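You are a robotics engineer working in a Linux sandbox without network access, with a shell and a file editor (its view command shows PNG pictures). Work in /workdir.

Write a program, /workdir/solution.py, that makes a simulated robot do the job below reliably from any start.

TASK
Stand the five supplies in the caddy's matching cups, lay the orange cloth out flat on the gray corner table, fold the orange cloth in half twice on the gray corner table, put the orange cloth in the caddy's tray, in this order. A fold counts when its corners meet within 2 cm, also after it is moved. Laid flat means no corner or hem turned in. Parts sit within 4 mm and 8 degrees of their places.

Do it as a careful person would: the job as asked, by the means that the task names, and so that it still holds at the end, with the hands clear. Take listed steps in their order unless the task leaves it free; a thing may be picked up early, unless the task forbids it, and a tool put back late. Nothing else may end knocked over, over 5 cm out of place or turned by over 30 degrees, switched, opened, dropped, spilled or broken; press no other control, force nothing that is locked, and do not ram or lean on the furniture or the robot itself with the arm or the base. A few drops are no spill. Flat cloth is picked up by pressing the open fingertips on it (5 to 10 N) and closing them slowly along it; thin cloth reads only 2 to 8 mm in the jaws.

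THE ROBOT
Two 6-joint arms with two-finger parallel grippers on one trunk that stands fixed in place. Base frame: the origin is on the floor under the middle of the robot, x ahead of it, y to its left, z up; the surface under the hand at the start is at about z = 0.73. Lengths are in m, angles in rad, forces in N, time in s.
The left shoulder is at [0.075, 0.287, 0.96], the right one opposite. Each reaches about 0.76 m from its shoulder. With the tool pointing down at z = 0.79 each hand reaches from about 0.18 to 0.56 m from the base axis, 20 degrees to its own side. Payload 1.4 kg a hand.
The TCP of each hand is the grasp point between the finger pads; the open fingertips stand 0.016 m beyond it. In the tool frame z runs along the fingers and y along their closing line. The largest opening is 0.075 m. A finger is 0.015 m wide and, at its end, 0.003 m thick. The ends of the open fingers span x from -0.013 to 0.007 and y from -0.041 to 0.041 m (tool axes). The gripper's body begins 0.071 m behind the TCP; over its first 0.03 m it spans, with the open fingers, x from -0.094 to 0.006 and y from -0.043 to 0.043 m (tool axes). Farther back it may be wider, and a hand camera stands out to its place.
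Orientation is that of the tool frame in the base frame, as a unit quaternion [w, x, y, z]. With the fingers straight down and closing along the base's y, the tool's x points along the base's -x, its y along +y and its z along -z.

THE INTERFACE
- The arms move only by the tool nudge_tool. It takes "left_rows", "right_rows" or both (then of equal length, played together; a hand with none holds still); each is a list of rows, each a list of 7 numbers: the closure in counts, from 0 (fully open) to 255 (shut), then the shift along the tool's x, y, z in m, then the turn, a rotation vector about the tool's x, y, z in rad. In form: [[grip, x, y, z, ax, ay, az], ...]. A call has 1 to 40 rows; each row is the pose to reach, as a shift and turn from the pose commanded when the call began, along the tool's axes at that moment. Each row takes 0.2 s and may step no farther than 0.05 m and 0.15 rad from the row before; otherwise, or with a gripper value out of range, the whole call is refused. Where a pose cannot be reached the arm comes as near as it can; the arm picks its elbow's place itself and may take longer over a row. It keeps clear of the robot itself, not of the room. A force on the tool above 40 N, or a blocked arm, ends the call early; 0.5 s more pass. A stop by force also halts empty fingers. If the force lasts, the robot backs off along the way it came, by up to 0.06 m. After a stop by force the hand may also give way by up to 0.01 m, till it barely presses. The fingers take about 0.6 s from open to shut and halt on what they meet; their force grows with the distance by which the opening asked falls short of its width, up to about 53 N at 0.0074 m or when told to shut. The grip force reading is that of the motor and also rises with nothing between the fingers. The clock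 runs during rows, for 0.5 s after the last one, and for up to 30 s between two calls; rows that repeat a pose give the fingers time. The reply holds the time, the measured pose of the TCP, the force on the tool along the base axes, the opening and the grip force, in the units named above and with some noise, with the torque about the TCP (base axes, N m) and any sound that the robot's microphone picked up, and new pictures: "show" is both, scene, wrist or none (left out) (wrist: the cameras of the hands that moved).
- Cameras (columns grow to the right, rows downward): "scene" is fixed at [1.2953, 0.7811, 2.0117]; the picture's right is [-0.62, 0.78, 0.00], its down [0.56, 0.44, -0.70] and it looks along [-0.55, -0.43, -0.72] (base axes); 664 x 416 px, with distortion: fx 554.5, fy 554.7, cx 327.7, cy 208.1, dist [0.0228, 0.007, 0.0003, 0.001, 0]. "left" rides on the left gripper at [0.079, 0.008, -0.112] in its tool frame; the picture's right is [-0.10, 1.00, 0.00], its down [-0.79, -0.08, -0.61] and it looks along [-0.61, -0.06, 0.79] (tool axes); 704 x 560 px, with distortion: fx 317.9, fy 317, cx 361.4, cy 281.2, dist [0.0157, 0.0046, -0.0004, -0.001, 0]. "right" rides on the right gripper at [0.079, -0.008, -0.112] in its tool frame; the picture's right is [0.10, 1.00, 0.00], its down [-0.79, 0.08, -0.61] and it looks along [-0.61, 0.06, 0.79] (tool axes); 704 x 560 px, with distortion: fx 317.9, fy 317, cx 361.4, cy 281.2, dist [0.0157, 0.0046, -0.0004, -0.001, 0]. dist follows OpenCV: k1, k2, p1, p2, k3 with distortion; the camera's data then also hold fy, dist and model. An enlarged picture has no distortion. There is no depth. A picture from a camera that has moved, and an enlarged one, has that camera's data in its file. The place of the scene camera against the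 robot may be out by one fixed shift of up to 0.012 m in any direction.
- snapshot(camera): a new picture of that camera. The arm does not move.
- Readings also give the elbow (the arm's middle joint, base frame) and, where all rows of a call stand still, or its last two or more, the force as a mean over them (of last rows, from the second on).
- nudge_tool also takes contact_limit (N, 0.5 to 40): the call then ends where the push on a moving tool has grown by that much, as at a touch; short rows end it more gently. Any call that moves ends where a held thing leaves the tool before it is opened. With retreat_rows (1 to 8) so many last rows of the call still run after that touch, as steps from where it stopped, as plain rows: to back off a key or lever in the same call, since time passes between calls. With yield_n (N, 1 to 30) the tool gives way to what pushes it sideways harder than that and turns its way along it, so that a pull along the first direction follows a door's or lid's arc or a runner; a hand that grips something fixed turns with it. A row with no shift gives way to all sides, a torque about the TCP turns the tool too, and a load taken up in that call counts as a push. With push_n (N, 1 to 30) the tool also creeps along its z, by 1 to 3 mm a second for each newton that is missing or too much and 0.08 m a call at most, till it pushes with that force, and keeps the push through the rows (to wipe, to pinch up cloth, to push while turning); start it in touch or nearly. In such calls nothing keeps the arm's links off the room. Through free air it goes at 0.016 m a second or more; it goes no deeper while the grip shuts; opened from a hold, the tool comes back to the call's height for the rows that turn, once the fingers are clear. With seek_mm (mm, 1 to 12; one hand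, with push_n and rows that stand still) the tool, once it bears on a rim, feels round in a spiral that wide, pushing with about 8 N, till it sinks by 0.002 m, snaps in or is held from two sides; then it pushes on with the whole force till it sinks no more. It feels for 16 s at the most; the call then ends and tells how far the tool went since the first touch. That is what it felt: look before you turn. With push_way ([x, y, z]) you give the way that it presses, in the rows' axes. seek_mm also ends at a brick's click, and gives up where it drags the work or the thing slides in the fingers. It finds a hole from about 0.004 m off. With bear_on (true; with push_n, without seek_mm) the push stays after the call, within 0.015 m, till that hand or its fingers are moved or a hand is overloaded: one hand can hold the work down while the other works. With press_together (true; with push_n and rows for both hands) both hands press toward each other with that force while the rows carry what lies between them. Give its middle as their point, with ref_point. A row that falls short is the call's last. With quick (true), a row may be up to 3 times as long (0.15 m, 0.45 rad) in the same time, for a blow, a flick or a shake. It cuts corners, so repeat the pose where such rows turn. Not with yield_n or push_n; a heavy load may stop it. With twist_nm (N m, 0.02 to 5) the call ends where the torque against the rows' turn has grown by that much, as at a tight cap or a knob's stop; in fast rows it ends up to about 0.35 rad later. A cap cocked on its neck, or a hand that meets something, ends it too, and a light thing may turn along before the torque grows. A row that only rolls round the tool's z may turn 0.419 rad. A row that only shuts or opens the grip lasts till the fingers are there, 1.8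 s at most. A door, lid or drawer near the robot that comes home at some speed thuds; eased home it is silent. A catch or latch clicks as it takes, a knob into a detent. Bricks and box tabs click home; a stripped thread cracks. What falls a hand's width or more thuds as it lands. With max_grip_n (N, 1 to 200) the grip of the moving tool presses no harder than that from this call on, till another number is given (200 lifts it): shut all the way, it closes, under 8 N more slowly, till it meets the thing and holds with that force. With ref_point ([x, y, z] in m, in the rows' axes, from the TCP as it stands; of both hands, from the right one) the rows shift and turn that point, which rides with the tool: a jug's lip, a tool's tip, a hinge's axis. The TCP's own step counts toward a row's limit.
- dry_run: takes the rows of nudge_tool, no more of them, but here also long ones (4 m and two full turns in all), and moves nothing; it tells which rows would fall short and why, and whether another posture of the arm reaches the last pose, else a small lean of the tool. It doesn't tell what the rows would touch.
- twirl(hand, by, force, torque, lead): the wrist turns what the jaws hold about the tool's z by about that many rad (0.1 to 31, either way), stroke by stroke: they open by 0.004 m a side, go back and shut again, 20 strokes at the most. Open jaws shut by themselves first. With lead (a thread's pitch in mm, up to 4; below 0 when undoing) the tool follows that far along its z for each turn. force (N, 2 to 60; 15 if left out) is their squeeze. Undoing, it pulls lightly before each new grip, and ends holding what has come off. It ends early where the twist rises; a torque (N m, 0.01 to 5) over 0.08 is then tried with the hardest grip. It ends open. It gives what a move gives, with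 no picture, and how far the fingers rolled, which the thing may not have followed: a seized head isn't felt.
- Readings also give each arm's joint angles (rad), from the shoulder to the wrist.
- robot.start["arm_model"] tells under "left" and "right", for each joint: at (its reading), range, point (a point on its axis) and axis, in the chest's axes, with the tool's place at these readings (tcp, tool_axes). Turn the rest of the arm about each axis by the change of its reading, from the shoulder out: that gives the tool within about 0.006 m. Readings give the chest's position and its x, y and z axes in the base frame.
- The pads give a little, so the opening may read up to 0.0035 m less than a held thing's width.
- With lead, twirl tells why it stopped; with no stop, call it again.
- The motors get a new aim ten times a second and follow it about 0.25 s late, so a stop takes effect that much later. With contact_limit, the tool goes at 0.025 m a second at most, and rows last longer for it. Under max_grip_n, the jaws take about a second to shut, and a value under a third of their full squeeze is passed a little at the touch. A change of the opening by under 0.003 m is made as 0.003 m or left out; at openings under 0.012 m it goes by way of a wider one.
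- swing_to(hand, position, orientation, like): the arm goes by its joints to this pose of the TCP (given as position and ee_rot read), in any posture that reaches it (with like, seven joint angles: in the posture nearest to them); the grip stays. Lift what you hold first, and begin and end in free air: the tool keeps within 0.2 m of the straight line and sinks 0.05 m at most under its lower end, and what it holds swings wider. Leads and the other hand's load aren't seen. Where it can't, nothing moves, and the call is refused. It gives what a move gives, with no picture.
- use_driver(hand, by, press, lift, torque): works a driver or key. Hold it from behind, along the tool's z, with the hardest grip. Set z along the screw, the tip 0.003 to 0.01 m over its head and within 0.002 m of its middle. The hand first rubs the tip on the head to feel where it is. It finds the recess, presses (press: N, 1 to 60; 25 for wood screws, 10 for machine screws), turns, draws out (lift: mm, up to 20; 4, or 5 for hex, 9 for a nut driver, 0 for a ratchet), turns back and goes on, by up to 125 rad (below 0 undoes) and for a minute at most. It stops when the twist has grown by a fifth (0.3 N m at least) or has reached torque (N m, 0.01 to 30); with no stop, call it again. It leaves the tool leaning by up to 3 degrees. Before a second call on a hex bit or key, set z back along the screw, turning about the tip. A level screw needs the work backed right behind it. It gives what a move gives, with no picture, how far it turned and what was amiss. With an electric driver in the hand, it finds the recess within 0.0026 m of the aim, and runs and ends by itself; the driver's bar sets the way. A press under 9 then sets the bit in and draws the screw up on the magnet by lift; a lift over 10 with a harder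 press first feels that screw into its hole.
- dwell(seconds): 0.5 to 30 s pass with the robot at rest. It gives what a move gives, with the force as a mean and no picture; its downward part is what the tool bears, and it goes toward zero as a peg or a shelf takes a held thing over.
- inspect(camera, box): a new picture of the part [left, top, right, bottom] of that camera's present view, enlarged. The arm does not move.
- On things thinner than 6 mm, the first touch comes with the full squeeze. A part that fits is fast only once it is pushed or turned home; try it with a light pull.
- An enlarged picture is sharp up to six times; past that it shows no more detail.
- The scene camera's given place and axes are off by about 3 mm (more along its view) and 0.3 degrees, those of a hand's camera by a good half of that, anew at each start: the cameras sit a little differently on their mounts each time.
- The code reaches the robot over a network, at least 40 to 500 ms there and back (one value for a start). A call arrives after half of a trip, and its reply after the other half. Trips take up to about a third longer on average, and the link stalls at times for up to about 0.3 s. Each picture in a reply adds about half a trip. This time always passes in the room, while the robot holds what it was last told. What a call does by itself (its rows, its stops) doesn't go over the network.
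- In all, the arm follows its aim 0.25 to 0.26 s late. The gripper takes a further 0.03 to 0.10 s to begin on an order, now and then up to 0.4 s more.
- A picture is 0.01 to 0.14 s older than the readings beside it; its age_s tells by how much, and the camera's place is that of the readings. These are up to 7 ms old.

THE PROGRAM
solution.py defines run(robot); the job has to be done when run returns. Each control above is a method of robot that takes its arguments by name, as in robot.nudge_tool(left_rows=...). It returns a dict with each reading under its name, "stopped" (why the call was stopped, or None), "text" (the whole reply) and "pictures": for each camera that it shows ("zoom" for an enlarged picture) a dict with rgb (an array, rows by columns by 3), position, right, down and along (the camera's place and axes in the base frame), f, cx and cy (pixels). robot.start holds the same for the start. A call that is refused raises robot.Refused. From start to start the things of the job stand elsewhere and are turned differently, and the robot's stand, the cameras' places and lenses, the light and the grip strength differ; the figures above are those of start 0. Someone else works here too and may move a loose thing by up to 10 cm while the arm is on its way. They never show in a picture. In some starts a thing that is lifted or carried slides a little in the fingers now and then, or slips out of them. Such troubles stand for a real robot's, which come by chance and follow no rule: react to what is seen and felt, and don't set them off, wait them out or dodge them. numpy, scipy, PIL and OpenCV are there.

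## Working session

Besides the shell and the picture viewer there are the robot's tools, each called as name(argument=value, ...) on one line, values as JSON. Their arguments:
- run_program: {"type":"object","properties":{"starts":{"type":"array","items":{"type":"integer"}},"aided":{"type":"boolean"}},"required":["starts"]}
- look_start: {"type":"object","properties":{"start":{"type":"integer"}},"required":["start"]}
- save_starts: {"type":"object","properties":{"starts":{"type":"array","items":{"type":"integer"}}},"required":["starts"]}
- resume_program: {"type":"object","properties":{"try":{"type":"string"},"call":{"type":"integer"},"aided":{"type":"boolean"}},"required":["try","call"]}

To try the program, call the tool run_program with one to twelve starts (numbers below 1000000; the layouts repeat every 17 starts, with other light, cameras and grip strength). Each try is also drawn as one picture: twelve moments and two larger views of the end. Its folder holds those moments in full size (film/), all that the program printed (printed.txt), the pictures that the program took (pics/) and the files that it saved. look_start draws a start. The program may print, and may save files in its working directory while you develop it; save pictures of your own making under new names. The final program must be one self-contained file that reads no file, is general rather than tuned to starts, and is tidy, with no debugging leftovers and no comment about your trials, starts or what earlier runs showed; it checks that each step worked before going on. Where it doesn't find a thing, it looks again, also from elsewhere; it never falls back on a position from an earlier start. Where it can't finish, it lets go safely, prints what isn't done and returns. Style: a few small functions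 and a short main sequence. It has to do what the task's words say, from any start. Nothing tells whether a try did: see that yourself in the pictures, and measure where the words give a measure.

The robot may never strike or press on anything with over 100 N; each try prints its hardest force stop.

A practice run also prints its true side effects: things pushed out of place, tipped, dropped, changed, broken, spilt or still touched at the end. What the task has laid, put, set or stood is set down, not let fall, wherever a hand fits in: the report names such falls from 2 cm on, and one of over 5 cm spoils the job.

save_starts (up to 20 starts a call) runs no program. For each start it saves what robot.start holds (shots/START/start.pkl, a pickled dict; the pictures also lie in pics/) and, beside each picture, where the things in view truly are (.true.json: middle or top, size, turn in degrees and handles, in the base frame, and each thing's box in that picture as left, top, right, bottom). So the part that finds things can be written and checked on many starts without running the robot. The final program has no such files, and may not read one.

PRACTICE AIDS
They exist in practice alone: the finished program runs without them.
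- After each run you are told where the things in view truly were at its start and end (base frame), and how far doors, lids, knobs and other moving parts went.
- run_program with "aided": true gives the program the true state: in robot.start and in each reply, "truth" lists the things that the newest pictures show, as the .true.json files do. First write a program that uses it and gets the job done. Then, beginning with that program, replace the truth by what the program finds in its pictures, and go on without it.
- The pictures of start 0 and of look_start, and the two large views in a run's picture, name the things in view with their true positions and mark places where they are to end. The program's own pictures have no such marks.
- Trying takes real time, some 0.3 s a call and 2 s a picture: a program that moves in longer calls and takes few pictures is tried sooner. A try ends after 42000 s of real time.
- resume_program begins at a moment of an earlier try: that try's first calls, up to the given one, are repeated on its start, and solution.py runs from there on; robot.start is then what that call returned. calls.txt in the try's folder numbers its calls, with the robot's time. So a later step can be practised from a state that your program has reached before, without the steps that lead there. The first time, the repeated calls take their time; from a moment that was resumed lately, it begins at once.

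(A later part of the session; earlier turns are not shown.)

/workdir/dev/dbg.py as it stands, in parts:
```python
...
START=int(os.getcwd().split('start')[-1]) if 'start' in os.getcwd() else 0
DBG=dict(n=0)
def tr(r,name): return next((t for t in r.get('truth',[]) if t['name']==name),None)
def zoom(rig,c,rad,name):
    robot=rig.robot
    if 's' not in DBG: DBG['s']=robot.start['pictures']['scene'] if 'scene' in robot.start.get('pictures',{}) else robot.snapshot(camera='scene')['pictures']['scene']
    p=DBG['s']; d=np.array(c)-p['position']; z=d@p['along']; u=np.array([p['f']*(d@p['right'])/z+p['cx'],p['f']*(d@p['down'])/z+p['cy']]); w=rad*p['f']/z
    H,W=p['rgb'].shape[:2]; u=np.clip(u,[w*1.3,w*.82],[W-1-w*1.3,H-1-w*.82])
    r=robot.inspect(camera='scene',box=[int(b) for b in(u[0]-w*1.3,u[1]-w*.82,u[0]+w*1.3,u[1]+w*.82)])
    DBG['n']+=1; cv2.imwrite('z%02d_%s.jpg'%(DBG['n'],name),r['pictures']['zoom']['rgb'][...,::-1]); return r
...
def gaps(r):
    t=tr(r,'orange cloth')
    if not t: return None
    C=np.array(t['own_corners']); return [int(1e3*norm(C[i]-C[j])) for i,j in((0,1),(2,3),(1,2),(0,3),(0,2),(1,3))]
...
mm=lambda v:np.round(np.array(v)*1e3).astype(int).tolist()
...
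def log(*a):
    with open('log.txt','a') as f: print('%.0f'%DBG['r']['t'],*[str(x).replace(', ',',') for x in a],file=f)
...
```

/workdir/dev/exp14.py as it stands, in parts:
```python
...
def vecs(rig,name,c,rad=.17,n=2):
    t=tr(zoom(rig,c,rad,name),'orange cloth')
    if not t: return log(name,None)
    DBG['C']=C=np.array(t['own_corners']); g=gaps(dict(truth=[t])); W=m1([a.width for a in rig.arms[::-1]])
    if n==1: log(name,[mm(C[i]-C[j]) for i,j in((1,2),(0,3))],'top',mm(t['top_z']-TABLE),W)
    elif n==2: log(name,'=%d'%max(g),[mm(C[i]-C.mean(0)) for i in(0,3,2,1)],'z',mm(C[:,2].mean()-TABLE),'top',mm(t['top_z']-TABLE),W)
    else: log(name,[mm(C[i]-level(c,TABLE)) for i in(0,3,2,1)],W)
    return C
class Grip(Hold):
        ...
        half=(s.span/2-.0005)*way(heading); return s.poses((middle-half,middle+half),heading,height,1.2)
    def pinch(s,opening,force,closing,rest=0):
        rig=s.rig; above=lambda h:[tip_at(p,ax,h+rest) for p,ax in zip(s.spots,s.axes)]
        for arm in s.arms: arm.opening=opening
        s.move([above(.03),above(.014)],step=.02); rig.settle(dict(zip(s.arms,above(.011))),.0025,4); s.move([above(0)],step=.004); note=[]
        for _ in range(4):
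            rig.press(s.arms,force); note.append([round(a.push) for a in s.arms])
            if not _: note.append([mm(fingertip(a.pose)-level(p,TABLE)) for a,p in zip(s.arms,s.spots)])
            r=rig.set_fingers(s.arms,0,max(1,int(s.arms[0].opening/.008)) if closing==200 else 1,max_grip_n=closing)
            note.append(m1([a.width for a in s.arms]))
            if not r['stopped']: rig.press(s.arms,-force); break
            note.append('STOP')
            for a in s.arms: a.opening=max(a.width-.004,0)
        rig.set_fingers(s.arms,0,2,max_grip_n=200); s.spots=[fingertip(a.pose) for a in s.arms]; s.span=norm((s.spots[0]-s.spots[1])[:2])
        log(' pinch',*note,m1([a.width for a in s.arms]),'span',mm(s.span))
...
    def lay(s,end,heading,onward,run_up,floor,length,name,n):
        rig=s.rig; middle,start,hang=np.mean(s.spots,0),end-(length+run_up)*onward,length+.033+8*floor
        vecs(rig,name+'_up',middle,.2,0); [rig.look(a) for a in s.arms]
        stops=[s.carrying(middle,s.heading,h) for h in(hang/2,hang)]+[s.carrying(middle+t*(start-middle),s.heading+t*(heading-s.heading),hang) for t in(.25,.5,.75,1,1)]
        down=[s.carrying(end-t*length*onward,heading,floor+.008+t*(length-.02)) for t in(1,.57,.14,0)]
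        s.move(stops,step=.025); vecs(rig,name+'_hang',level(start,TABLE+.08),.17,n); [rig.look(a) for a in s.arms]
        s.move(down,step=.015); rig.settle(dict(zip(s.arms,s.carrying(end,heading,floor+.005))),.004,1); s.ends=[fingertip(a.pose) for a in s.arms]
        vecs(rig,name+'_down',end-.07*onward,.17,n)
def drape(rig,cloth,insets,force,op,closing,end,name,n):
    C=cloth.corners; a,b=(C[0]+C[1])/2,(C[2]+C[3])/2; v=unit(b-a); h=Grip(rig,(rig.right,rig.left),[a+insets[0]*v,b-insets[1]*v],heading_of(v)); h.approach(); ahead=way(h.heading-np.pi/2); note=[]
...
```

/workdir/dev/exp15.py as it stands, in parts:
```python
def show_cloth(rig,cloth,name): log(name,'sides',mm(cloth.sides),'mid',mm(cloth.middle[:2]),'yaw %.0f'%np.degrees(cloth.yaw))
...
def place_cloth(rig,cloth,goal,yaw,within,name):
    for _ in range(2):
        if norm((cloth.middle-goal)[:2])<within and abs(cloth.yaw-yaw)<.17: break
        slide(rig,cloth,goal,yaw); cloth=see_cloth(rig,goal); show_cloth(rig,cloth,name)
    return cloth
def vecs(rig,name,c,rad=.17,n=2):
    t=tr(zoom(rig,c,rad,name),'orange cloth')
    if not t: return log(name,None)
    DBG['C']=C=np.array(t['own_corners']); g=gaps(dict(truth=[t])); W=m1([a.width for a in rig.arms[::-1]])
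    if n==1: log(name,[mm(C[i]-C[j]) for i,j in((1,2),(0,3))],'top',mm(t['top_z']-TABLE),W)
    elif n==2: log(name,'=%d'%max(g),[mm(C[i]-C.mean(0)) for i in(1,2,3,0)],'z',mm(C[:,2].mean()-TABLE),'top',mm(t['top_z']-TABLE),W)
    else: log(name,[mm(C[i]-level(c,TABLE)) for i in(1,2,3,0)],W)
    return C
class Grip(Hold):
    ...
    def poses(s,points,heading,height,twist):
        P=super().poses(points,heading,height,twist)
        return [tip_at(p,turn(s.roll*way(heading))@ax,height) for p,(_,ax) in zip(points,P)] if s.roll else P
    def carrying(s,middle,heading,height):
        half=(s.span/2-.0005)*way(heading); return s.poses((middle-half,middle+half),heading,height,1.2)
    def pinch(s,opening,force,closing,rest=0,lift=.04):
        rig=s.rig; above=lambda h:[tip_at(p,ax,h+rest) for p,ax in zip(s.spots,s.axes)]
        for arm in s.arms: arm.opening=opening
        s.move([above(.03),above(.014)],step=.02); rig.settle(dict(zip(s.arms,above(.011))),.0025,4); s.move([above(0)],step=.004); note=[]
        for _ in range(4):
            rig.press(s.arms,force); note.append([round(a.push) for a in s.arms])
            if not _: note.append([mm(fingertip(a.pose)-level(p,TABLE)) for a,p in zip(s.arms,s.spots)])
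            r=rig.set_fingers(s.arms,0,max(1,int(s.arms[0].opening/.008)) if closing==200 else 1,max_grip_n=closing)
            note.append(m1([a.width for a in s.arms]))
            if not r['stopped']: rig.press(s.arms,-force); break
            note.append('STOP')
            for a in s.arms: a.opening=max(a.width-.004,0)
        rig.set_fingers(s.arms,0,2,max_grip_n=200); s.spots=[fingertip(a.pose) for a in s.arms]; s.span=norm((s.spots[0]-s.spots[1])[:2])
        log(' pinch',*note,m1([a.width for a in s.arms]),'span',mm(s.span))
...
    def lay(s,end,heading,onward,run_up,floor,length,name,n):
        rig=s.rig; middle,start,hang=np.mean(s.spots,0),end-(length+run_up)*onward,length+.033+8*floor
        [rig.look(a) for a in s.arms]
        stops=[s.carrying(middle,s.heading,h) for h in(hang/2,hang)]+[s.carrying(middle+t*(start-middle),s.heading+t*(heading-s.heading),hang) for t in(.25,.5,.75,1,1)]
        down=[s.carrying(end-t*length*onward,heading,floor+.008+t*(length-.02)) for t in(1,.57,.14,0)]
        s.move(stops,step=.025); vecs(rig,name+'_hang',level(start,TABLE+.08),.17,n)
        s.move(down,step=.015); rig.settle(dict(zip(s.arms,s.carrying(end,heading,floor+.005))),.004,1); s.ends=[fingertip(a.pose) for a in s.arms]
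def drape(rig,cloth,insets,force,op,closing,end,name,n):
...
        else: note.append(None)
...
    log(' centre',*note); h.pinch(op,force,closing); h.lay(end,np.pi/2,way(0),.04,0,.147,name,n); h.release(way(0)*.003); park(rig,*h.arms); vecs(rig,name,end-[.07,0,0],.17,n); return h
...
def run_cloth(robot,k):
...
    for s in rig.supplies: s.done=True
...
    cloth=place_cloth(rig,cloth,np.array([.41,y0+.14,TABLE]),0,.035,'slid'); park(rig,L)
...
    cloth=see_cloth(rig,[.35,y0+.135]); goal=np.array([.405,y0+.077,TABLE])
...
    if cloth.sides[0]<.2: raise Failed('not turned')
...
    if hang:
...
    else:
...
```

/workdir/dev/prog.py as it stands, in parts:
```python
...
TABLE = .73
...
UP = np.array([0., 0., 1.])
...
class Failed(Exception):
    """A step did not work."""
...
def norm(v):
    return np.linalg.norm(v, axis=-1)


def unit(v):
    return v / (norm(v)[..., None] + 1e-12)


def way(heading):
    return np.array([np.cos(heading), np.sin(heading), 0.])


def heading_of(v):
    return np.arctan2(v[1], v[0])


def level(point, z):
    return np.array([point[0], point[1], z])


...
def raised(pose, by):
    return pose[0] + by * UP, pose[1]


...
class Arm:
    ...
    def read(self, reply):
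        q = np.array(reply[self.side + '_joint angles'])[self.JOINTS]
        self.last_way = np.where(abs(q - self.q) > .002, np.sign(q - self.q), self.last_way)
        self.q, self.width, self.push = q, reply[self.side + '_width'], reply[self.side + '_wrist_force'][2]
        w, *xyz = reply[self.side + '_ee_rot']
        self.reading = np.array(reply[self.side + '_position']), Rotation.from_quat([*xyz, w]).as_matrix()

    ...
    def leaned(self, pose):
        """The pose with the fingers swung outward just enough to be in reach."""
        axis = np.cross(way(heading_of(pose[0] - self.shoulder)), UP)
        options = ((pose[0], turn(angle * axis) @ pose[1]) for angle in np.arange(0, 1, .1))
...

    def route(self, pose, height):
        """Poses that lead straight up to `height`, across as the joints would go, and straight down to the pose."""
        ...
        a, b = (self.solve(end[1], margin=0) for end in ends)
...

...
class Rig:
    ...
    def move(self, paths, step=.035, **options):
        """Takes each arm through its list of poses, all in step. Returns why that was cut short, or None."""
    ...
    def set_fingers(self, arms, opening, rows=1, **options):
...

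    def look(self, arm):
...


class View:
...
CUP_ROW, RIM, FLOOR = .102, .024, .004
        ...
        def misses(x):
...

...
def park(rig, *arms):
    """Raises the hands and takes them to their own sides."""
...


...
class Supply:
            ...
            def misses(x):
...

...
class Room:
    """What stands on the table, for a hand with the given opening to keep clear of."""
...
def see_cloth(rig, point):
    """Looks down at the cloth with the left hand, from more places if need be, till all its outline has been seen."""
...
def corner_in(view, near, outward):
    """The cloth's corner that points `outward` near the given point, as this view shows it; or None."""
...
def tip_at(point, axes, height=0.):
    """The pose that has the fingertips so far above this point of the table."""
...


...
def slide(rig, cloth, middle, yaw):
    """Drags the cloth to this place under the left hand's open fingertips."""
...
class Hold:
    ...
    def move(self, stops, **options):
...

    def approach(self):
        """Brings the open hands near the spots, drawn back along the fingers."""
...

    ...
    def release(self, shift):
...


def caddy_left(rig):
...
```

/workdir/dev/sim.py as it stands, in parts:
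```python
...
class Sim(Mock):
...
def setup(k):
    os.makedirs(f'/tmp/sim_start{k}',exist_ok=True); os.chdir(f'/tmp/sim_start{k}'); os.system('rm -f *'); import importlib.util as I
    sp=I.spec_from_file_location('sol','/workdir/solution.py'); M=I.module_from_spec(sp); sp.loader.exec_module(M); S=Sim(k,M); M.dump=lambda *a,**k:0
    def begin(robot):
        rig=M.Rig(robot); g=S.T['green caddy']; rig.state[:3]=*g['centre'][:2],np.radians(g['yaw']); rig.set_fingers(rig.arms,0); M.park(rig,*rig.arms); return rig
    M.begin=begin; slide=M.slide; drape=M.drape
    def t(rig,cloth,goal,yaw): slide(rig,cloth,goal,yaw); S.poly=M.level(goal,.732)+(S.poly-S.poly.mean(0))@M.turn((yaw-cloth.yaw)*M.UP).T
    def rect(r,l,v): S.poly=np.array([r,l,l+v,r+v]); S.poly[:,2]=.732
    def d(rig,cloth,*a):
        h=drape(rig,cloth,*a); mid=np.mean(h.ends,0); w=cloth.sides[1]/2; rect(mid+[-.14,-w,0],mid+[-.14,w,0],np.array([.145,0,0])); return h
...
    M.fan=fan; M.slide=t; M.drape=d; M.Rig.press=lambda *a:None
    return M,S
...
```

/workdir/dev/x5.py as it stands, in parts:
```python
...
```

```bash
cd /workdir
python - <<'E'
s=open('/workdir/dev/exp14.py').read()
s=s[:s.index('def drape(')]
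s=s.replace("for i in(0,3,2,1)],'z'","for i in(1,2,3,0)],'z'").replace("for i in(0,3,2,1)],W)","for i in(1,2,3,0)],W)")
s=s.replace("vecs(rig,name+'_up',middle,.2,0); [rig.look(a) for a in s.arms]","[rig.look(a) for a in s.arms]").replace(".17,n); [rig.look(a) for a in s.arms]",".17,n)").replace("        vecs(rig,name+'_down',end-.07*onward,.17,n)\n","")
s=s.replace("s.roll=0; s.room=Room(rig,.025); s.move([s.carrying(np.mean(s.spots,0),s.heading,.04)],step=.012)","s.roll=0; s.room=Room(rig,.025); s.move([s.carrying(np.mean(s.spots,0),s.heading,lift+rest)],step=.012)").replace("closing,rest=0):","closing,rest=0,lift=.04):")
s+='''def drape(rig,cloth,insets,force,op,closing,end,name,n):
    C=cloth.corners; ahead=unit(C[1]-C[0]+(C[2]-C[3])*(n==1)); v=np.cross(UP,ahead); a=(C[0]+C[1])/2; w=(cloth.sides[1]+cloth.sides[3])/2
    b=(C[2]+C[3])/2 if n==1 else a+w*v
    h=Grip(rig,(rig.right,rig.left),[a+insets[0]*v,b-insets[1]*v],heading_of(v)); h.approach(); note=[]
    for i,arm in enumerate(h.arms):
        view=rig.look(arm); pair,out=((C[3],C[2]),v) if i and n==1 else((C[0],C[1]),-v); e=[corner_in(view,c,unit(out+k*ahead)) for c,k in zip(pair,(-1,1))]
        if e[0] is not None and e[1] is not None: u=unit(e[1]-e[0]); d=((e[0]+e[1])/2-h.spots[i])@u; h.spots[i]=h.spots[i]+d*u; note.append((mm(d),mm(norm(e[0]-e[1]))))
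        else: note.append(None)
        h.spots[i]=h.spots[i]-.003*ahead
    log(' centre',*note); h.pinch(op,force,closing); h.lay(end,np.pi/2,way(0),.04,0,.147,name,n); h.release(way(0)*.003); park(rig,*h.arms); vecs(rig,name,end-[.07,0,0],.17,n); return h
def fan(rig,name,c):
    t=tr(zoom(rig,c,.17,name),'orange cloth')
    if not t: return log(name,None) or DBG['fan']
    C=np.array(t['own_corners']); K=np.array(t['corners']); far=K[np.argmax(norm(K-C.mean(0)))]; r=unit(level(C.mean(0)-far,0)); u=np.cross(UP,r); P=np.c_[(C-C.mean(0))@u,(C-C.mean(0))@r,C[:,2]-TABLE][[1,2,3,0]]
    log(name,'=%d'%max(gaps(dict(truth=[t]))),mm(P),'diag',mm(norm(C.mean(0)-far)),'dir %.0f'%np.degrees(heading_of(r)),'top',mm(t['top_z']-TABLE),t['lies_open'])
    DBG['fan']=level(C.mean(0)+u*(P[:,0].max()+P[:,0].min())/2,TABLE),r; return DBG['fan']
def gather(rig,tip,r,d,force,floor,lift):
    h=Grip(rig,(rig.right,),[tip-d*r],heading_of(-r)); h.room=Room(rig,.06); h.axes=[h.poses(h.spots,h.heading,floor,.45)[0][1]]; rig.right.opening=.075
    rig.move({rig.right:rig.right.route(tip_at(h.spots[0],h.axes[0],.07),TABLE+.17)},step=.045); rig.look(rig.right)
    h.pinch(.075,force,25,floor,lift); return h
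def let_go(rig,h):
    rig.set_fingers(h.arms,.04,4); a=h.arms[0]; h.move([[a.leaned(raised(a.pose,up))] for up in(.03,.08)],step=.015); rig.look(a); park(rig,a)
def run_cloth(robot,k):
    rig=begin(robot); R,L=rig.right,rig.left; d=(.014,.022,.03)[k%3]; hang=k//3%2; force=(7,13)[k//6%2]
    for s in rig.supplies: s.done=True
    cloth=see_cloth(rig,[.5,.33]); y0=np.clip(caddy_left(rig)+.085,.09,.155); log('d',mm(d),'hang',hang,'force',force)
    cloth=place_cloth(rig,cloth,np.array([.41,y0+.14,TABLE]),0,.035,'slid'); park(rig,L)
    drape(rig,cloth,(.012,.012),8,.04,(25,200)[k%2],np.array([.42,y0+.135,TABLE]),'fold1',1)
    cloth=see_cloth(rig,[.35,y0+.135]); goal=np.array([.405,y0+.077,TABLE])
    slide(rig,cloth,goal,np.pi/2); cloth=see_cloth(rig,goal); show_cloth(rig,cloth,'turned')
    if cloth.sides[0]<.2: raise Failed('not turned')
    cloth=place_cloth(rig,cloth,goal,0,.025,'slid'); park(rig,L); vecs(rig,'strip',goal,.17,1); end=np.array([.45,y0+.077,TABLE]); mid=end-[.07,0,0]
    drape(rig,cloth,(.02,.012),13,(.057,.066)[k//2%2],25,end,'fold2',2)
    h=gather(rig,*fan(rig,'fan',mid),d,force,0,.008); vecs(rig,'held',h.spots[0],.1); let_go(rig,h)
    tip,r=fan(rig,'once',mid); h=gather(rig,tip,r,d,force,0,.04); o,a=rig.caddy; at=lambda x,y:o+a@[x,y,0]; p=h.spots[0]; goal=at(.055,-.085); out=unit(a@[1,-1,0])
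    if hang:
        start=goal-.19*out; H=heading_of(-out)
        h.move([h.carrying(p-.03*r,h.heading,.12),h.carrying(p-.1*r,h.heading,.25)]+[h.carrying(p+t*(start-p),h.heading+t*(H-h.heading),.26) for t in(.3,.6,1,1)],step=.025); vecs(rig,'hang',level(start,TABLE+.13))
        h.move([h.carrying(goal-t*.19*out,H,FLOOR+.012+t*.18) for t in(1,.6,.2,0)],step=.015)
    else:
        marks=[p,at(-.15,-.04),at(-.107,-.035),at(0,-.025),at(.04,-.05),goal]; marks=[m for m in marks if m is p or (m-p)@a[:,0]>.02]; tail=p-.14*r; stops=[]
        for m,n in zip(marks,marks[1:]):
            for t in np.linspace(0,1,2+int(norm(n-m)/.04))[1:]:
                q=level(m+t*(n-m),TABLE); tail=q+.14*unit(level(tail-q,0)); stops.append(h.carrying(q,heading_of(tail-q),.045))
        h.move(stops[:-4],step=.015); vecs(rig,'drag',at(-.1,-.035)); h.move(stops[-4:]+[h.carrying(goal,heading_of(tail-q),FLOOR+.01)],step=.012)
    vecs(rig,'down',at(0,-.035)); let_go(rig,h)
    h=gather(rig,*fan(rig,'tray',at(0,-.035)),d,force,FLOOR,.008); let_go(rig,h); fan(rig,'last',at(0,-.035))
def run(robot):
    DBG['cap']=380
    try: run_cloth(robot,START//17)
    except (TimeUp,Failed) as e: print('ended',repr(e))
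'''
open('/workdir/dev/exp15.py','w').write(s)
s=open('/workdir/dev/sim.py').read()
s=s.replace("    M.slide=t; M.drape=d;","""    def fan(rig,name,c):
        M.log(name); o,a=rig.caddy
        return (o+a@[.065,-.095,0],M.unit(a@[1,-1,0])) if name in('tray','last') else (S.poly[0]*1,M.unit(np.array([-1.,-1,0])))
    M.fan=fan; M.slide=t; M.drape=d;""")
open('/workdir/dev/sim.py','w').write(s)
E
cat dev/prog.py dev/dbg.py dev/sup.py dev/exp15.py > solution.py; python dev/lint.py solution.py; (python dev/x5.py 0 18 36 54 72 90 > /tmp/a.txt 2>&1 & python dev/x5.py 108 126 144 162 180 198 > /tmp/b.txt 2>&1; wait); cat /tmp/a.txt /tmp/b.txt | cut -c1-250
```

```text
Traceback (most recent call last):
  File "/workdir/dev/x5.py", line 13, in <module>
    M.stance=s; M.run(S); print(k,k%17,open('log.txt').read().split('\n')[-2].split()[1],S.short[:2])
                ~~~~~^^^
  File "/workdir/solution.py", line 1451, in run
    try: run_cloth(robot,START//17)
         ~~~~~~~~~^^^^^^^^^^^^^^^^^
  File "/workdir/solution.py", line 1435, in run_cloth
    h=gather(rig,*fan(rig,'fan',mid),d,force,0,.008); vecs(rig,'held',h.spots[0],.1); let_go(rig,h)
  File "/workdir/solution.py", line 1421, in gather
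    h.pinch(.075,force,25,floor,lift); return h
    ~~~~~~~^^^^^^^^^^^^^^^^^^^^^^^^^^
  File "/workdir/solution.py", line 1392, in pinch
    rig.set_fingers(s.arms,0,2,max_grip_n=200); s.spots=[fingertip(a.pose) for a in s.arms]; s.span=norm((s.spots[0]-s.spots[1])[:2])
                                                                                                                     ~~~~~~~^^^
IndexError: list index out of range
Traceback (most recent call last):
  File "/workdir/dev/x5.py", line 13, in <module>
    M.stance=s; M.run(S); print(k,k%17,open('log.txt').read().split('\n')[-2].split()[1],S.short[:2])
                ~~~~~^^^
  File "/workdir/solution.py", line 1451, in run
    try: run_cloth(robot,START//17)
         ~~~~~~~~~^^^^^^^^^^^^^^^^^
  File "/workdir/solution.py", line 1435, in run_cloth
    h=gather(rig,*fan(rig,'fan',mid),d,force,0,.008); vecs(rig,'held',h.spots[0],.1); let_go(rig,h)
  File "/workdir/solution.py", line 1421, in gather
    h.pinch(.075,force,25,floor,lift); return h
    ~~~~~~~^^^^^^^^^^^^^^^^^^^^^^^^^^
  File "/workdir/solution.py", line 1392, in pinch
    rig.set_fingers(s.arms,0,2,max_grip_n=200); s.spots=[fingertip(a.pose) for a in s.arms]; s.span=norm((s.spots[0]-s.spots[1])[:2])
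                                                                                                                     ~~~~~~~^^^
IndexError: list index out of range
```

```bash
cd /workdir; sed -i 's/s.spots\[0\]-s.spots\[1\]/s.spots[0]-s.spots[-1]/' dev/exp15.py; cat dev/prog.py dev/dbg.py dev/sup.py dev/exp15.py > solution.py; (python dev/x5.py 0 18 36 54 72 90 > /tmp/a.txt 2>&1 & python dev/x5.py 108 126 144 162 180 198 > /tmp/b.txt 2>&1; wait); cat /tmp/a.txt /tmp/b.txt | cut -c1-250
```

```text
0 0 last []
18 1 last [('right', [0.323, 0.107, 0.819], 119), ('right', [0.323, 0.107, 0.819], 124)]
36 2 last []
54 3 last []
72 4 last []
90 5 last []
108 6 last []
126 7 last []
144 8 last []
162 9 last []
180 10 last [('right', [0.323, 0.107, 0.819], 118), ('right', [0.323, 0.107, 0.819], 122)]
198 11 last []
```

run_program(starts=[0,18,36,54,72,90,108,126,144,162,180,198], aided=true)

```text
start 0: the program ran to its end; ended at 305 s after 169 calls; force stops 0; side effects: none; picture: runs/022_start0/film.png
truly, at the start (base frame, m): green caddy middle [0.383, -0.144, 0.742], turned -97.0 degrees; alcohol bottle middle [0.412, -0.538, 0.748], turned -1.0 degrees; glue stick middle [0.354, -0.466, 0.778], turned -104.0 degrees; grease jar middle [0.279, -0.436, 0.758], turned -84.0 degrees; needle tube middle [0.349, -0.388, 0.773], turned -84.0 degrees; oil bottle middle [0.42, -0.341, 0.771], turned -84.0 degrees; orange cloth middle [0.554, 0.382, 0.731], its own corners [[0.41, 0.551, 0.731], [0.387, 0.249, 0.731], [0.689, 0.22, 0.731], [0.709, 0.519, 0.714]], 100% lying open; gray corner table top [0.456, -0.085, 0.73], turned -90.0 degrees; caddy's tray top [0.348, -0.14, 0.734], turned -97.0 degrees; supplies board middle [0.349,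 -0.388, 0.736], turned -84.0 degrees; teal t-shirt middle [0.529, -0.59, 0.772], its own corners (two of the hem, then the upper outer ends) [[0.434, -0.6, 0.732], [0.55, -0.577, 0.731], [0.434, -0.664, 0.74], [0.452, -0.527, 0.733]], the middle of its top edge [0.613, -0.642, 0.74], 11% lying open
truly, at the end (base frame, m): green caddy middle [0.383, -0.144, 0.742], turned -97.0 degrees; alcohol bottle middle [0.412, -0.538, 0.748], turned -1.0 degrees; glue stick middle [0.354, -0.466, 0.778], turned -104.0 degrees; grease jar middle [0.279, -0.436, 0.758], turned -84.0 degrees; needle tube middle [0.349, -0.388, 0.773], turned -84.0 degrees; oil bottle middle [0.42, -0.341, 0.771], turned -84.0 degrees; orange cloth middle [0.321, -0.099, 0.752], its own corners [[0.279, -0.213, 0.735], [0.362, -0.024, 0.731], [0.31, -0.202, 0.735], [0.289, -0.188, 0.736]], 24% lying open; gray corner table top [0.456, -0.085, 0.73], turned -90.0 degrees; caddy's tray top [0.348, -0.14, 0.734], turned -97.0 degrees; supplies board middle [0.349, -0.388, 0.736], turned -84.0 degrees; teal t-shirt middle [0.529, -0.59, 0.772], its own corners (two of the hem, then the upper outer ends) [[0.434, -0.6, 0.732], [0.55, -0.577, 0.731], [0.434, -0.664, 0.74], [0.452, -0.527, 0.733]], the middle of its top edge [0.613, -0.642, 0.74], 11% lying open

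start 18: the program ran to its end; ended at 352 s after 180 calls; force stops 0; side effects: none; picture: runs/022_start18/film.png
truly, at the start (base frame, m): green caddy middle [0.437, -0.204, 0.742], turned -76.0 degrees; alcohol bottle middle [0.362, -0.483, 0.783], turned -87.0 degrees; glue stick middle [0.363, -0.407, 0.778], turned -93.0 degrees; grease jar middle [0.413, -0.549, 0.756], turned -146.0 degrees; needle tube middle [0.436, -0.451, 0.773], turned -93.0 degrees; oil bottle middle [0.513, -0.415, 0.771], turned -93.0 degrees; orange cloth middle [0.563, 0.342, 0.731], its own corners [[0.365, 0.441, 0.731], [0.461, 0.155, 0.731], [0.751, 0.246, 0.731], [0.655, 0.532, 0.733]], 100% lying open; gray corner table top [0.526, -0.156, 0.73], turned -90.0 degrees; caddy's tray top [0.403, -0.212, 0.734], turned -76.0 degrees; supplies board middle [0.436, -0.451, 0.736], turned -93.0 degrees; teal t-shirt middle [0.6, -0.661, 0.772], its own corners (two of the hem, then the upper outer ends) [[0.504, -0.671, 0.732], [0.621, -0.648, 0.731], [0.505, -0.735, 0.74], [0.523, -0.597, 0.733]], the middle of its top edge [0.683, -0.713, 0.74], 11% lying open
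truly, at the end (base frame, m): green caddy middle [0.437, -0.204, 0.742], turned -76.0 degrees; alcohol bottle middle [0.362, -0.483, 0.783], turned -87.0 degrees; glue stick middle [0.363, -0.407, 0.778], turned -93.0 degrees; grease jar middle [0.413, -0.549, 0.756], turned -146.0 degrees; needle tube middle [0.436, -0.451, 0.773], turned -93.0 degrees; oil bottle middle [0.513, -0.415, 0.771], turned -93.0 degrees; orange cloth middle [0.374, -0.178, 0.751], its own corners [[0.389, -0.292, 0.735], [0.347, -0.115, 0.731], [0.36, -0.29, 0.74], [0.365, -0.286, 0.745]], 24% lying open; gray corner table top [0.526, -0.156, 0.73], turned -90.0 degrees; caddy's tray top [0.403, -0.212, 0.734], turned -76.0 degrees; supplies board middle [0.436, -0.451, 0.736], turned -93.0 degrees

start 36: the program ran to its end; ended at 298 s after 176 calls; force stops 0; side effects: none; picture: runs/022_start36/film.png
truly, at the start (base frame, m): green caddy middle [0.367, -0.24, 0.742], turned -72.0 degrees; alcohol bottle middle [0.32, -0.617, 0.783], turned 25.0 degrees; glue stick middle [0.296, -0.568, 0.778], turned 34.0 degrees; grease jar middle [0.224, -0.615, 0.756], turned 144.0 degrees; needle tube middle [0.34, -0.543, 0.773], turned -102.0 degrees; oil bottle middle [0.422, -0.52, 0.771], turned -102.0 degrees; orange cloth middle [0.479, 0.28, 0.731], its own corners [[0.323, 0.438, 0.731], [0.322, 0.136, 0.731], [0.626, 0.129, 0.731], [0.626, 0.431, 0.733]], 100% lying open; gray corner table top [0.456, -0.226, 0.73], turned -90.0 degrees; caddy's tray top [0.333, -0.251, 0.734], turned -72.0 degrees; supplies board middle [0.34, -0.543, 0.736], turned -102.0 degrees
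truly, at the end (base frame, m): green caddy middle [0.367, -0.24, 0.742], turned -72.0 degrees; alcohol bottle middle [0.32, -0.617, 0.783], turned 25.0 degrees; glue stick middle [0.296, -0.568, 0.778], turned 34.0 degrees; grease jar middle [0.224, -0.615, 0.756], turned 144.0 degrees; needle tube middle [0.34, -0.543, 0.773], turned -102.0 degrees; oil bottle middle [0.422, -0.52, 0.771], turned -102.0 degrees; orange cloth middle [0.322, -0.279, 0.752], its own corners [[0.274, -0.373, 0.747], [0.294, -0.348, 0.75], [0.307, -0.345, 0.75], [0.27, -0.353, 0.759]], 19% lying open; gray corner table top [0.456, -0.226, 0.73], turned -90.0 degrees; caddy's tray top [0.333, -0.251, 0.734], turned -72.0 degrees; supplies board middle [0.34, -0.543, 0.736], turned -102.0 degrees

start 54: the program ran to its end; ended at 301 s after 169 calls; force stops 0; side effects: none; picture: runs/022_start54/film.png
truly, at the start (base frame, m): green caddy middle [0.33, -0.234, 0.742], turned -78.0 degrees; alcohol bottle middle [0.491, -0.486, 0.748], turned -91.0 degrees; glue stick middle [0.31, -0.553, 0.778], turned -151.0 degrees; grease jar middle [0.21, -0.584, 0.756], turned 16.0 degrees; needle tube middle [0.299, -0.495, 0.773], turned -94.0 degrees; oil bottle middle [0.336, -0.634, 0.74], turned -4.0 degrees; orange cloth middle [0.435, 0.264, 0.731], its own corners [[0.356, 0.471, 0.731], [0.233, 0.195, 0.731], [0.508, 0.066, 0.731], [0.63, 0.342, 0.733]], 100% lying open; gray corner table top [0.42, -0.191, 0.73], turned -90.0 degrees; caddy's tray top [0.296, -0.241, 0.734], turned -78.0 degrees; supplies board middle [0.299, -0.495, 0.736], turned -94.0 degrees; teal t-shirt middle [0.493, -0.696, 0.772], its own corners (two of the hem, then the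 upper outer ends) [[0.398, -0.706, 0.732], [0.515, -0.683, 0.731], [0.399, -0.77, 0.74], [0.417, -0.633, 0.733]], the middle of its top edge [0.577, -0.749, 0.74], 11% lying open
truly, at the end (base frame, m): green caddy middle [0.33, -0.234, 0.742], turned -78.0 degrees; alcohol bottle middle [0.491, -0.486, 0.748], turned -91.0 degrees; glue stick middle [0.31, -0.553, 0.778], turned -151.0 degrees; grease jar middle [0.21, -0.584, 0.756], turned 16.0 degrees; needle tube middle [0.299, -0.495, 0.773], turned -94.0 degrees; oil bottle middle [0.336, -0.634, 0.74], turned -4.0 degrees; orange cloth middle [0.307, -0.236, 0.747], its own corners [[0.254, -0.339, 0.764], [0.267, -0.309, 0.735], [0.267, -0.321, 0.743], [0.266, -0.319, 0.753]], 22% lying open; gray corner table top [0.42, -0.191, 0.73], turned -90.0 degrees; caddy's tray top [0.296, -0.241, 0.734], turned -78.0 degrees; supplies board middle [0.299, -0.495, 0.736], turned -94.0 degrees; teal t-shirt middle [0.493, -0.696, 0.772], its own corners (two of the hem, then the upper outer ends) [[0.398, -0.706, 0.732], [0.515, -0.683, 0.731], [0.399, -0.77, 0.74], [0.417, -0.633, 0.733]], the middle of its top edge [0.577, -0.749, 0.74], 11% lying open

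start 72: the program ran to its end; ended at 234 s after 113 calls; force stops 0; side effects: none; picture: runs/022_start72/film.png
truly, at the start (base frame, m): green caddy middle [0.433, -0.077, 0.742], turned -71.0 degrees; alcohol bottle middle [0.362, -0.584, 0.748], turned 0.0 degrees; glue stick middle [0.442, -0.556, 0.743], turned -178.0 degrees; grease jar middle [0.257, -0.513, 0.758], turned 166.0 degrees; needle tube middle [0.36, -0.433, 0.773], turned -87.0 degrees; oil bottle middle [0.433, -0.389, 0.771], turned -87.0 degrees; orange cloth middle [0.574, 0.335, 0.731], its own corners [[0.425, 0.499, 0.731], [0.411, 0.197, 0.731], [0.714, 0.177, 0.731], [0.728, 0.479, 0.733]], 100% lying open; gray corner table top [0.491, -0.12, 0.73], turned -90.0 degrees; caddy's tray top [0.4, -0.088, 0.734], turned -71.0 degrees; supplies board middle [0.361, -0.433, 0.736], turned -87.0 degrees
truly, at the end (base frame, m): green caddy middle [0.433, -0.077, 0.742], turned -71.0 degrees; alcohol bottle middle [0.362, -0.584, 0.748], turned 0.0 degrees; glue stick middle [0.442, -0.556, 0.743], turned -178.0 degrees; grease jar middle [0.257, -0.513, 0.758], turned 166.0 degrees; needle tube middle [0.36, -0.433, 0.773], turned -87.0 degrees; oil bottle middle [0.433, -0.389, 0.771], turned -87.0 degrees; orange cloth middle [0.384, -0.039, 0.754], its own corners [[0.391, -0.176, 0.738], [0.346, -0.109, 0.735], [0.495, 0.101, 0.731], [0.378, 0.064, 0.731]], 41% lying open; gray corner table top [0.491, -0.12, 0.73], turned -90.0 degrees; caddy's tray top [0.4, -0.088, 0.734], turned -71.0 degrees; supplies board middle [0.361, -0.433, 0.736], turned -87.0 degrees; teal t-shirt middle [0.564, -0.625, 0.772], its own corners (two of the hem, then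 the upper outer ends) [[0.469, -0.635, 0.732], [0.586, -0.613, 0.731], [0.47, -0.7, 0.74], [0.488, -0.562, 0.733]], the middle of its top edge [0.648, -0.678, 0.74], 11% lying open
ended Failed('the cloth is out of reach')

start 90: the program ran to its end; ended at 289 s after 168 calls; force stops 0; side effects: none; picture: runs/022_start90/film.png
truly, at the start (base frame, m): green caddy middle [0.367, -0.172, 0.742], turned -87.0 degrees; alcohol bottle middle [0.51, -0.393, 0.748], turned -82.0 degrees; glue stick middle [0.253, -0.408, 0.778], turned -87.0 degrees; grease jar middle [0.258, -0.488, 0.758], turned -87.0 degrees; needle tube middle [0.33, -0.444, 0.773], turned -87.0 degrees; oil bottle middle [0.318, -0.507, 0.771], turned 61.0 degrees; orange cloth middle [0.467, 0.307, 0.731], its own corners [[0.262, 0.392, 0.731], [0.379, 0.113, 0.731], [0.661, 0.224, 0.731], [0.545, 0.503, 0.733]], 100% lying open; gray corner table top [0.456, -0.156, 0.73], turned -90.0 degrees; caddy's tray top [0.332, -0.174, 0.734], turned -87.0 degrees; supplies board middle [0.33, -0.444, 0.736], turned -87.0 degrees; teal t-shirt middle [0.529, -0.661, 0.772], its own corners (two of the hem, then the upper outer ends) [[0.434, -0.671, 0.732], [0.55, -0.648, 0.731], [0.434, -0.735, 0.74], [0.452, -0.597, 0.733]], the middle of its top edge [0.613, -0.713, 0.74], 11% lying open
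truly, at the end (base frame, m): green caddy middle [0.367, -0.172, 0.742], turned -87.0 degrees; alcohol bottle middle [0.51, -0.393, 0.748], turned -82.0 degrees; glue stick middle [0.253, -0.408, 0.778], turned -87.0 degrees; grease jar middle [0.258, -0.488, 0.758], turned -87.0 degrees; needle tube middle [0.33, -0.444, 0.773], turned -87.0 degrees; oil bottle middle [0.318, -0.507, 0.771], turned 61.0 degrees; orange cloth middle [0.327, -0.191, 0.755], its own corners [[0.278, -0.286, 0.76], [0.293, -0.252, 0.74], [0.299, -0.247, 0.735], [0.275, -0.263, 0.754]], 19% lying open; gray corner table top [0.456, -0.156, 0.73], turned -90.0 degrees; supplies board middle [0.33, -0.444, 0.736], turned -87.0 degrees; teal t-shirt middle [0.529, -0.661, 0.772], its own corners (two of the hem, then the upper outer ends) [[0.434, -0.671, 0.732], [0.55, -0.648, 0.731], [0.434, -0.735, 0.74], [0.452, -0.597, 0.733]], the middle of its top edge [0.613, -0.713, 0.74], 11% lying open

start 108: the program ran to its end; ended at 290 s after 164 calls; force stops 0; side effects: none; picture: runs/022_start108/film.png
truly, at the start (base frame, m): green caddy middle [0.414, -0.076, 0.742], turned -111.0 degrees; alcohol bottle middle [0.546, -0.496, 0.748], turned 86.0 degrees; glue stick middle [0.226, -0.506, 0.772], turned -94.0 degrees; grease jar middle [0.313, -0.508, 0.757], turned 144.0 degrees; needle tube middle [0.361, -0.42, 0.773], turned -90.0 degrees; oil bottle middle [0.436, -0.38, 0.771], turned -90.0 degrees; orange cloth middle [0.576, 0.319, 0.731], its own corners [[0.451, 0.501, 0.731], [0.396, 0.204, 0.731], [0.694, 0.144, 0.731], [0.748, 0.441, 0.733]], 100% lying open; gray corner table top [0.491, -0.12, 0.73], turned -90.0 degrees; caddy's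 tray top [0.381, -0.064, 0.734], turned -111.0 degrees; supplies board middle [0.361, -0.42, 0.736], turned -90.0 degrees; teal t-shirt middle [0.564, -0.625, 0.772], its own corners (two of the hem, then the upper outer ends) [[0.469, -0.635, 0.732], [0.586, -0.613, 0.731], [0.47, -0.7, 0.74], [0.488, -0.562, 0.733]], the middle of its top edge [0.648, -0.678, 0.74], 11% lying open
truly, at the end (base frame, m): green caddy middle [0.414, -0.076, 0.742], turned -111.0 degrees; alcohol bottle middle [0.546, -0.496, 0.748], turned 86.0 degrees; glue stick middle [0.226, -0.506, 0.772], turned -94.0 degrees; grease jar middle [0.313, -0.508, 0.757], turned 144.0 degrees; needle tube middle [0.361, -0.42, 0.773], turned -90.0 degrees; oil bottle middle [0.436, -0.38, 0.771], turned -90.0 degrees; orange cloth middle [0.367, -0.032, 0.752], its own corners [[0.303, -0.137, 0.735], [0.39, 0.049, 0.731], [0.318, -0.082, 0.735], [0.291, -0.101, 0.735]], 21% lying open; gray corner table top [0.491, -0.12, 0.73], turned -90.0 degrees; caddy's tray top [0.381, -0.064, 0.734], turned -111.0 degrees; supplies board middle [0.361, -0.42, 0.736], turned -90.0 degrees; teal t-shirt middle [0.564, -0.625, 0.772], its own corners (two of the hem, then the upper outer ends) [[0.469, -0.635, 0.732], [0.586, -0.613, 0.731], [0.47, -0.7, 0.74], [0.488, -0.562, 0.733]], the middle of its top edge [0.648, -0.678, 0.74], 11% lying open

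start 126: the program ran to its end; ended at 388 s after 184 calls; force stops 0; side effects: bed cloth is still touched; picture: runs/022_start126/film.png
truly, at the start (base frame, m): green caddy middle [0.366, -0.118, 0.742], turned -70.0 degrees; alcohol bottle middle [0.396, -0.557, 0.777], turned -10.0 degrees; glue stick middle [0.458, -0.519, 0.778], turned -8.0 degrees; grease jar middle [0.238, -0.557, 0.752], turned 30.0 degrees; needle tube middle [0.364, -0.444, 0.773], turned -102.0 degrees; oil bottle middle [0.344, -0.509, 0.771], turned -2.0 degrees; orange cloth middle [0.465, 0.316, 0.731], its own corners [[0.301, 0.465, 0.731], [0.315, 0.163, 0.731], [0.619, 0.172, 0.731], [0.604, 0.474, 0.733]], 100% lying open; gray corner table top [0.456, -0.156, 0.73], turned -90.0 degrees; caddy's tray top [0.333, -0.13, 0.734], turned -70.0 degrees; supplies board middle [0.364, -0.444, 0.736], turned -102.0 degrees
truly, at the end (base frame, m): green caddy middle [0.366, -0.118, 0.742], turned -70.0 degrees; alcohol bottle middle [0.396, -0.557, 0.777], turned -10.0 degrees; glue stick middle [0.458, -0.519, 0.778], turned -8.0 degrees; grease jar middle [0.238, -0.557, 0.752], turned 30.0 degrees; needle tube middle [0.364, -0.444, 0.773], turned -102.0 degrees; oil bottle middle [0.344, -0.509, 0.771], turned -2.0 degrees; orange cloth middle [0.311, -0.114, 0.752], its own corners [[0.306, -0.217, 0.751], [0.323, -0.013, 0.731], [0.281, -0.227, 0.751], [0.281, -0.225, 0.757]], 21% lying open; gray corner table top [0.456, -0.156, 0.73], turned -90.0 degrees; caddy's tray top [0.333, -0.13, 0.734], turned -70.0 degrees; supplies board middle [0.364, -0.444, 0.736], turned -102.0 degrees
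ended TimeUp()

start 144: the program ran to its end; ended at 283 s after 176 calls; force stops 0; side effects: none; picture: runs/022_start144/film.png
truly, at the start (base frame, m): green caddy middle [0.349, -0.195, 0.742], turned -96.0 degrees; alcohol bottle middle [0.386, -0.565, 0.783], turned 32.0 degrees; glue stick middle [0.22, -0.447, 0.778], turned -90.0 degrees; grease jar middle [0.182, -0.56, 0.758], turned 28.0 degrees; needle tube middle [0.295, -0.487, 0.773], turned -90.0 degrees; oil bottle middle [0.295, -0.611, 0.74], turned 4.0 degrees; orange cloth middle [0.526, 0.305, 0.73], its own corners [[0.389, 0.48, 0.731], [0.354, 0.179, 0.731], [0.655, 0.138, 0.731], [0.662, 0.41, 0.674]], 100% lying open; gray corner table top [0.42, -0.191, 0.73], turned -90.0 degrees; caddy's tray top [0.315, -0.191, 0.734], turned -96.0 degrees; supplies board middle [0.295, -0.487, 0.736], turned -90.0 degrees; teal t-shirt middle [0.493, -0.696, 0.772], its own corners (two of the hem, then the upper outer ends) [[0.398, -0.706, 0.732], [0.515, -0.683, 0.731], [0.399, -0.77, 0.74], [0.417, -0.633, 0.733]], the middle of its top edge [0.577, -0.749, 0.74], 11% lying open
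truly, at the end (base frame, m): green caddy middle [0.349, -0.195, 0.742], turned -96.0 degrees; alcohol bottle middle [0.386, -0.565, 0.783], turned 32.0 degrees; glue stick middle [0.22, -0.447, 0.778], turned -90.0 degrees; grease jar middle [0.182, -0.56, 0.758], turned 28.0 degrees; needle tube middle [0.295, -0.487, 0.773], turned -90.0 degrees; oil bottle middle [0.295, -0.611, 0.74], turned 4.0 degrees; orange cloth middle [0.301, -0.195, 0.754], its own corners [[0.251, -0.286, 0.743], [0.283, -0.195, 0.738], [0.248, -0.256, 0.735], [0.243, -0.273, 0.771]], 18% lying open; gray corner table top [0.42, -0.191, 0.73], turned -90.0 degrees; caddy's tray top [0.315, -0.191, 0.734], turned -96.0 degrees; supplies board middle [0.295, -0.487, 0.736], turned -90.0 degrees; teal t-shirt middle [0.493, -0.696, 0.772], its own corners (two of the hem, then the upper outer ends) [[0.398, -0.706, 0.732], [0.515, -0.683, 0.731], [0.399, -0.77, 0.74], [0.417, -0.633, 0.733]], the middle of its top edge [0.577, -0.749, 0.74], 11% lying open

start 162: the program ran to its end; ended at 320 s after 171 calls; force stops 0; side effects: none; picture: runs/022_start162/film.png
truly, at the start (base frame, m): green caddy middle [0.37, -0.129, 0.742], turned -68.0 degrees; alcohol bottle middle [0.528, -0.44, 0.748], turned -96.0 degrees; glue stick middle [0.202, -0.548, 0.772], turned -51.0 degrees; grease jar middle [0.289, -0.539, 0.756], turned -14.0 degrees; needle tube middle [0.337, -0.444, 0.773], turned -87.0 degrees; oil bottle middle [0.419, -0.56, 0.765], turned -41.0 degrees; orange cloth middle [0.549, 0.335, 0.73], its own corners [[0.386, 0.485, 0.731], [0.4, 0.183, 0.731], [0.704, 0.192, 0.731], [0.672, 0.476, 0.689]], 100% lying open; gray corner table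 top [0.456, -0.156, 0.73], turned -90.0 degrees; caddy's tray top [0.337, -0.143, 0.734], turned -68.0 degrees; supplies board middle [0.337, -0.444, 0.736], turned -87.0 degrees; teal t-shirt middle [0.529, -0.661, 0.772], its own corners (two of the hem, then the upper outer ends) [[0.434, -0.671, 0.732], [0.55, -0.648, 0.731], [0.434, -0.735, 0.74], [0.452, -0.597, 0.733]], the middle of its top edge [0.613, -0.713, 0.74], 11% lying open
truly, at the end (base frame, m): green caddy middle [0.37, -0.129, 0.742], turned -68.0 degrees; alcohol bottle middle [0.528, -0.44, 0.748], turned -96.0 degrees; glue stick middle [0.202, -0.548, 0.772], turned -51.0 degrees; grease jar middle [0.289, -0.539, 0.756], turned -14.0 degrees; needle tube middle [0.337, -0.444, 0.773], turned -87.0 degrees; oil bottle middle [0.419, -0.56, 0.765], turned -41.0 degrees; orange cloth middle [0.377, -0.129, 0.755], its own corners [[0.335, -0.251, 0.735], [0.387, -0.117, 0.735], [0.342, -0.232, 0.747], [0.34, -0.237, 0.748]], 19% lying open; gray corner table top [0.456, -0.156, 0.73], turned -90.0 degrees; caddy's tray top [0.337, -0.143, 0.734], turned -68.0 degrees; supplies board middle [0.337, -0.444, 0.736], turned -87.0 degrees; teal t-shirt middle [0.529, -0.661, 0.772], its own corners (two of the hem, then the upper outer ends) [[0.434, -0.671, 0.732], [0.55, -0.648, 0.731], [0.434, -0.735, 0.74], [0.452, -0.597, 0.733]], the middle of its top edge [0.613, -0.713, 0.74], 11% lying open

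start 180: the program ran to its end; ended at 325 s after 167 calls; force stops 0; side effects: none; picture: runs/022_start180/film.png
truly, at the start (base frame, m): green caddy middle [0.381, -0.235, 0.742], turned -94.0 degrees; alcohol bottle middle [0.399, -0.608, 0.748], turned 179.0 degrees; glue stick middle [0.19, -0.554, 0.772], turned 122.0 degrees; grease jar middle [0.282, -0.534, 0.758], turned 28.0 degrees; needle tube middle [0.325, -0.455, 0.773], turned -90.0 degrees; oil bottle middle [0.452, -0.471, 0.765], turned 20.0 degrees; orange cloth middle [0.47, 0.351, 0.731], its own corners [[0.298, 0.491, 0.731], [0.33, 0.19, 0.731], [0.633, 0.217, 0.731], [0.6, 0.517, 0.733]], 100% lying open; gray corner table top [0.456, -0.156, 0.73], turned -90.0 degrees; caddy's tray top [0.346, -0.233, 0.734], turned -94.0 degrees; supplies board middle [0.325, -0.455, 0.736], turned -90.0 degrees; teal t-shirt middle [0.529, -0.661, 0.772], its own corners (two of the hem, then the upper outer ends) [[0.434, -0.671, 0.732], [0.55, -0.648, 0.731], [0.434, -0.735, 0.74], [0.452, -0.597, 0.733]], the middle of its top edge [0.613, -0.713, 0.74], 11% lying open
truly, at the end (base frame, m): green caddy middle [0.381, -0.235, 0.742], turned -94.0 degrees; alcohol bottle middle [0.399, -0.608, 0.748], turned 179.0 degrees; glue stick middle [0.19, -0.554, 0.772], turned 122.0 degrees; grease jar middle [0.282, -0.534, 0.758], turned 28.0 degrees; needle tube middle [0.325, -0.455, 0.773], turned -90.0 degrees; oil bottle middle [0.452, -0.471, 0.765], turned 20.0 degrees; orange cloth middle [0.356, -0.227, 0.757], its own corners [[0.26, -0.291, 0.746], [0.293, -0.266, 0.748], [0.279, -0.271, 0.741], [0.286, -0.264, 0.746]], 17% lying open; gray corner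 table top [0.456, -0.156, 0.73], turned -90.0 degrees; caddy's tray top [0.346, -0.233, 0.734], turned -94.0 degrees; supplies board middle [0.325, -0.455, 0.736], turned -90.0 degrees; teal t-shirt middle [0.529, -0.661, 0.772], its own corners (two of the hem, then the upper outer ends) [[0.434, -0.671, 0.732], [0.55, -0.648, 0.731], [0.434, -0.735, 0.74], [0.452, -0.597, 0.733]], the middle of its top edge [0.613, -0.713, 0.74], 11% lying open

start 198: the program ran to its end; ended at 309 s after 173 calls; force stops 0; side effects: none; picture: runs/022_start198/film.png
truly, at the start (base frame, m): green caddy middle [0.324, -0.187, 0.742], turned -94.0 degrees; alcohol bottle middle [0.369, -0.512, 0.783], turned -86.0 degrees; glue stick middle [0.241, -0.617, 0.743], turned 4.0 degrees; grease jar middle [0.341, -0.571, 0.756], turned -36.0 degrees; needle tube middle [0.292, -0.477, 0.773], turned -86.0 degrees; oil bottle middle [0.428, -0.473, 0.765], turned 171.0 degrees; orange cloth middle [0.436, 0.296, 0.731], its own corners [[0.289, 0.461, 0.731], [0.272, 0.16, 0.731], [0.575, 0.137, 0.731], [0.591, 0.439, 0.733]], 100% lying open; gray corner table top [0.42, -0.191, 0.73], turned -90.0 degrees; caddy's tray top [0.289, -0.185, 0.734], turned -94.0 degrees; supplies board middle [0.292, -0.477, 0.736], turned -86.0 degrees; teal t-shirt middle [0.493, -0.696, 0.772], its own corners (two of the hem, then the upper outer ends) [[0.398, -0.706, 0.732], [0.515, -0.683, 0.731], [0.399, -0.77, 0.74], [0.417, -0.633, 0.733]], the middle of its top edge [0.577, -0.749, 0.74], 11% lying open
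truly, at the end (base frame, m): green caddy middle [0.324, -0.187, 0.742], turned -94.0 degrees; alcohol bottle middle [0.369, -0.512, 0.783], turned -86.0 degrees; glue stick middle [0.241, -0.617, 0.743], turned 4.0 degrees; grease jar middle [0.341, -0.571, 0.756], turned -36.0 degrees; needle tube middle [0.292, -0.477, 0.773], turned -86.0 degrees; oil bottle middle [0.428, -0.473, 0.765], turned 171.0 degrees; orange cloth middle [0.266, -0.184, 0.752], its own corners [[0.213, -0.283, 0.756], [0.22, -0.243, 0.749], [0.211, -0.25, 0.742], [0.199, -0.261, 0.75]], 20% lying open; gray corner table top [0.42, -0.191, 0.73], turned -90.0 degrees; caddy's tray top [0.289, -0.185, 0.734], turned -94.0 degrees; supplies board middle [0.292, -0.477, 0.736], turned -86.0 degrees; teal t-shirt middle [0.493, -0.696, 0.772], its own corners (two of the hem, then the upper outer ends) [[0.398, -0.706, 0.732], [0.515, -0.683, 0.731], [0.399, -0.77, 0.74], [0.417, -0.633, 0.733]], the middle of its top edge [0.577, -0.749, 0.74], 11% lying open
```

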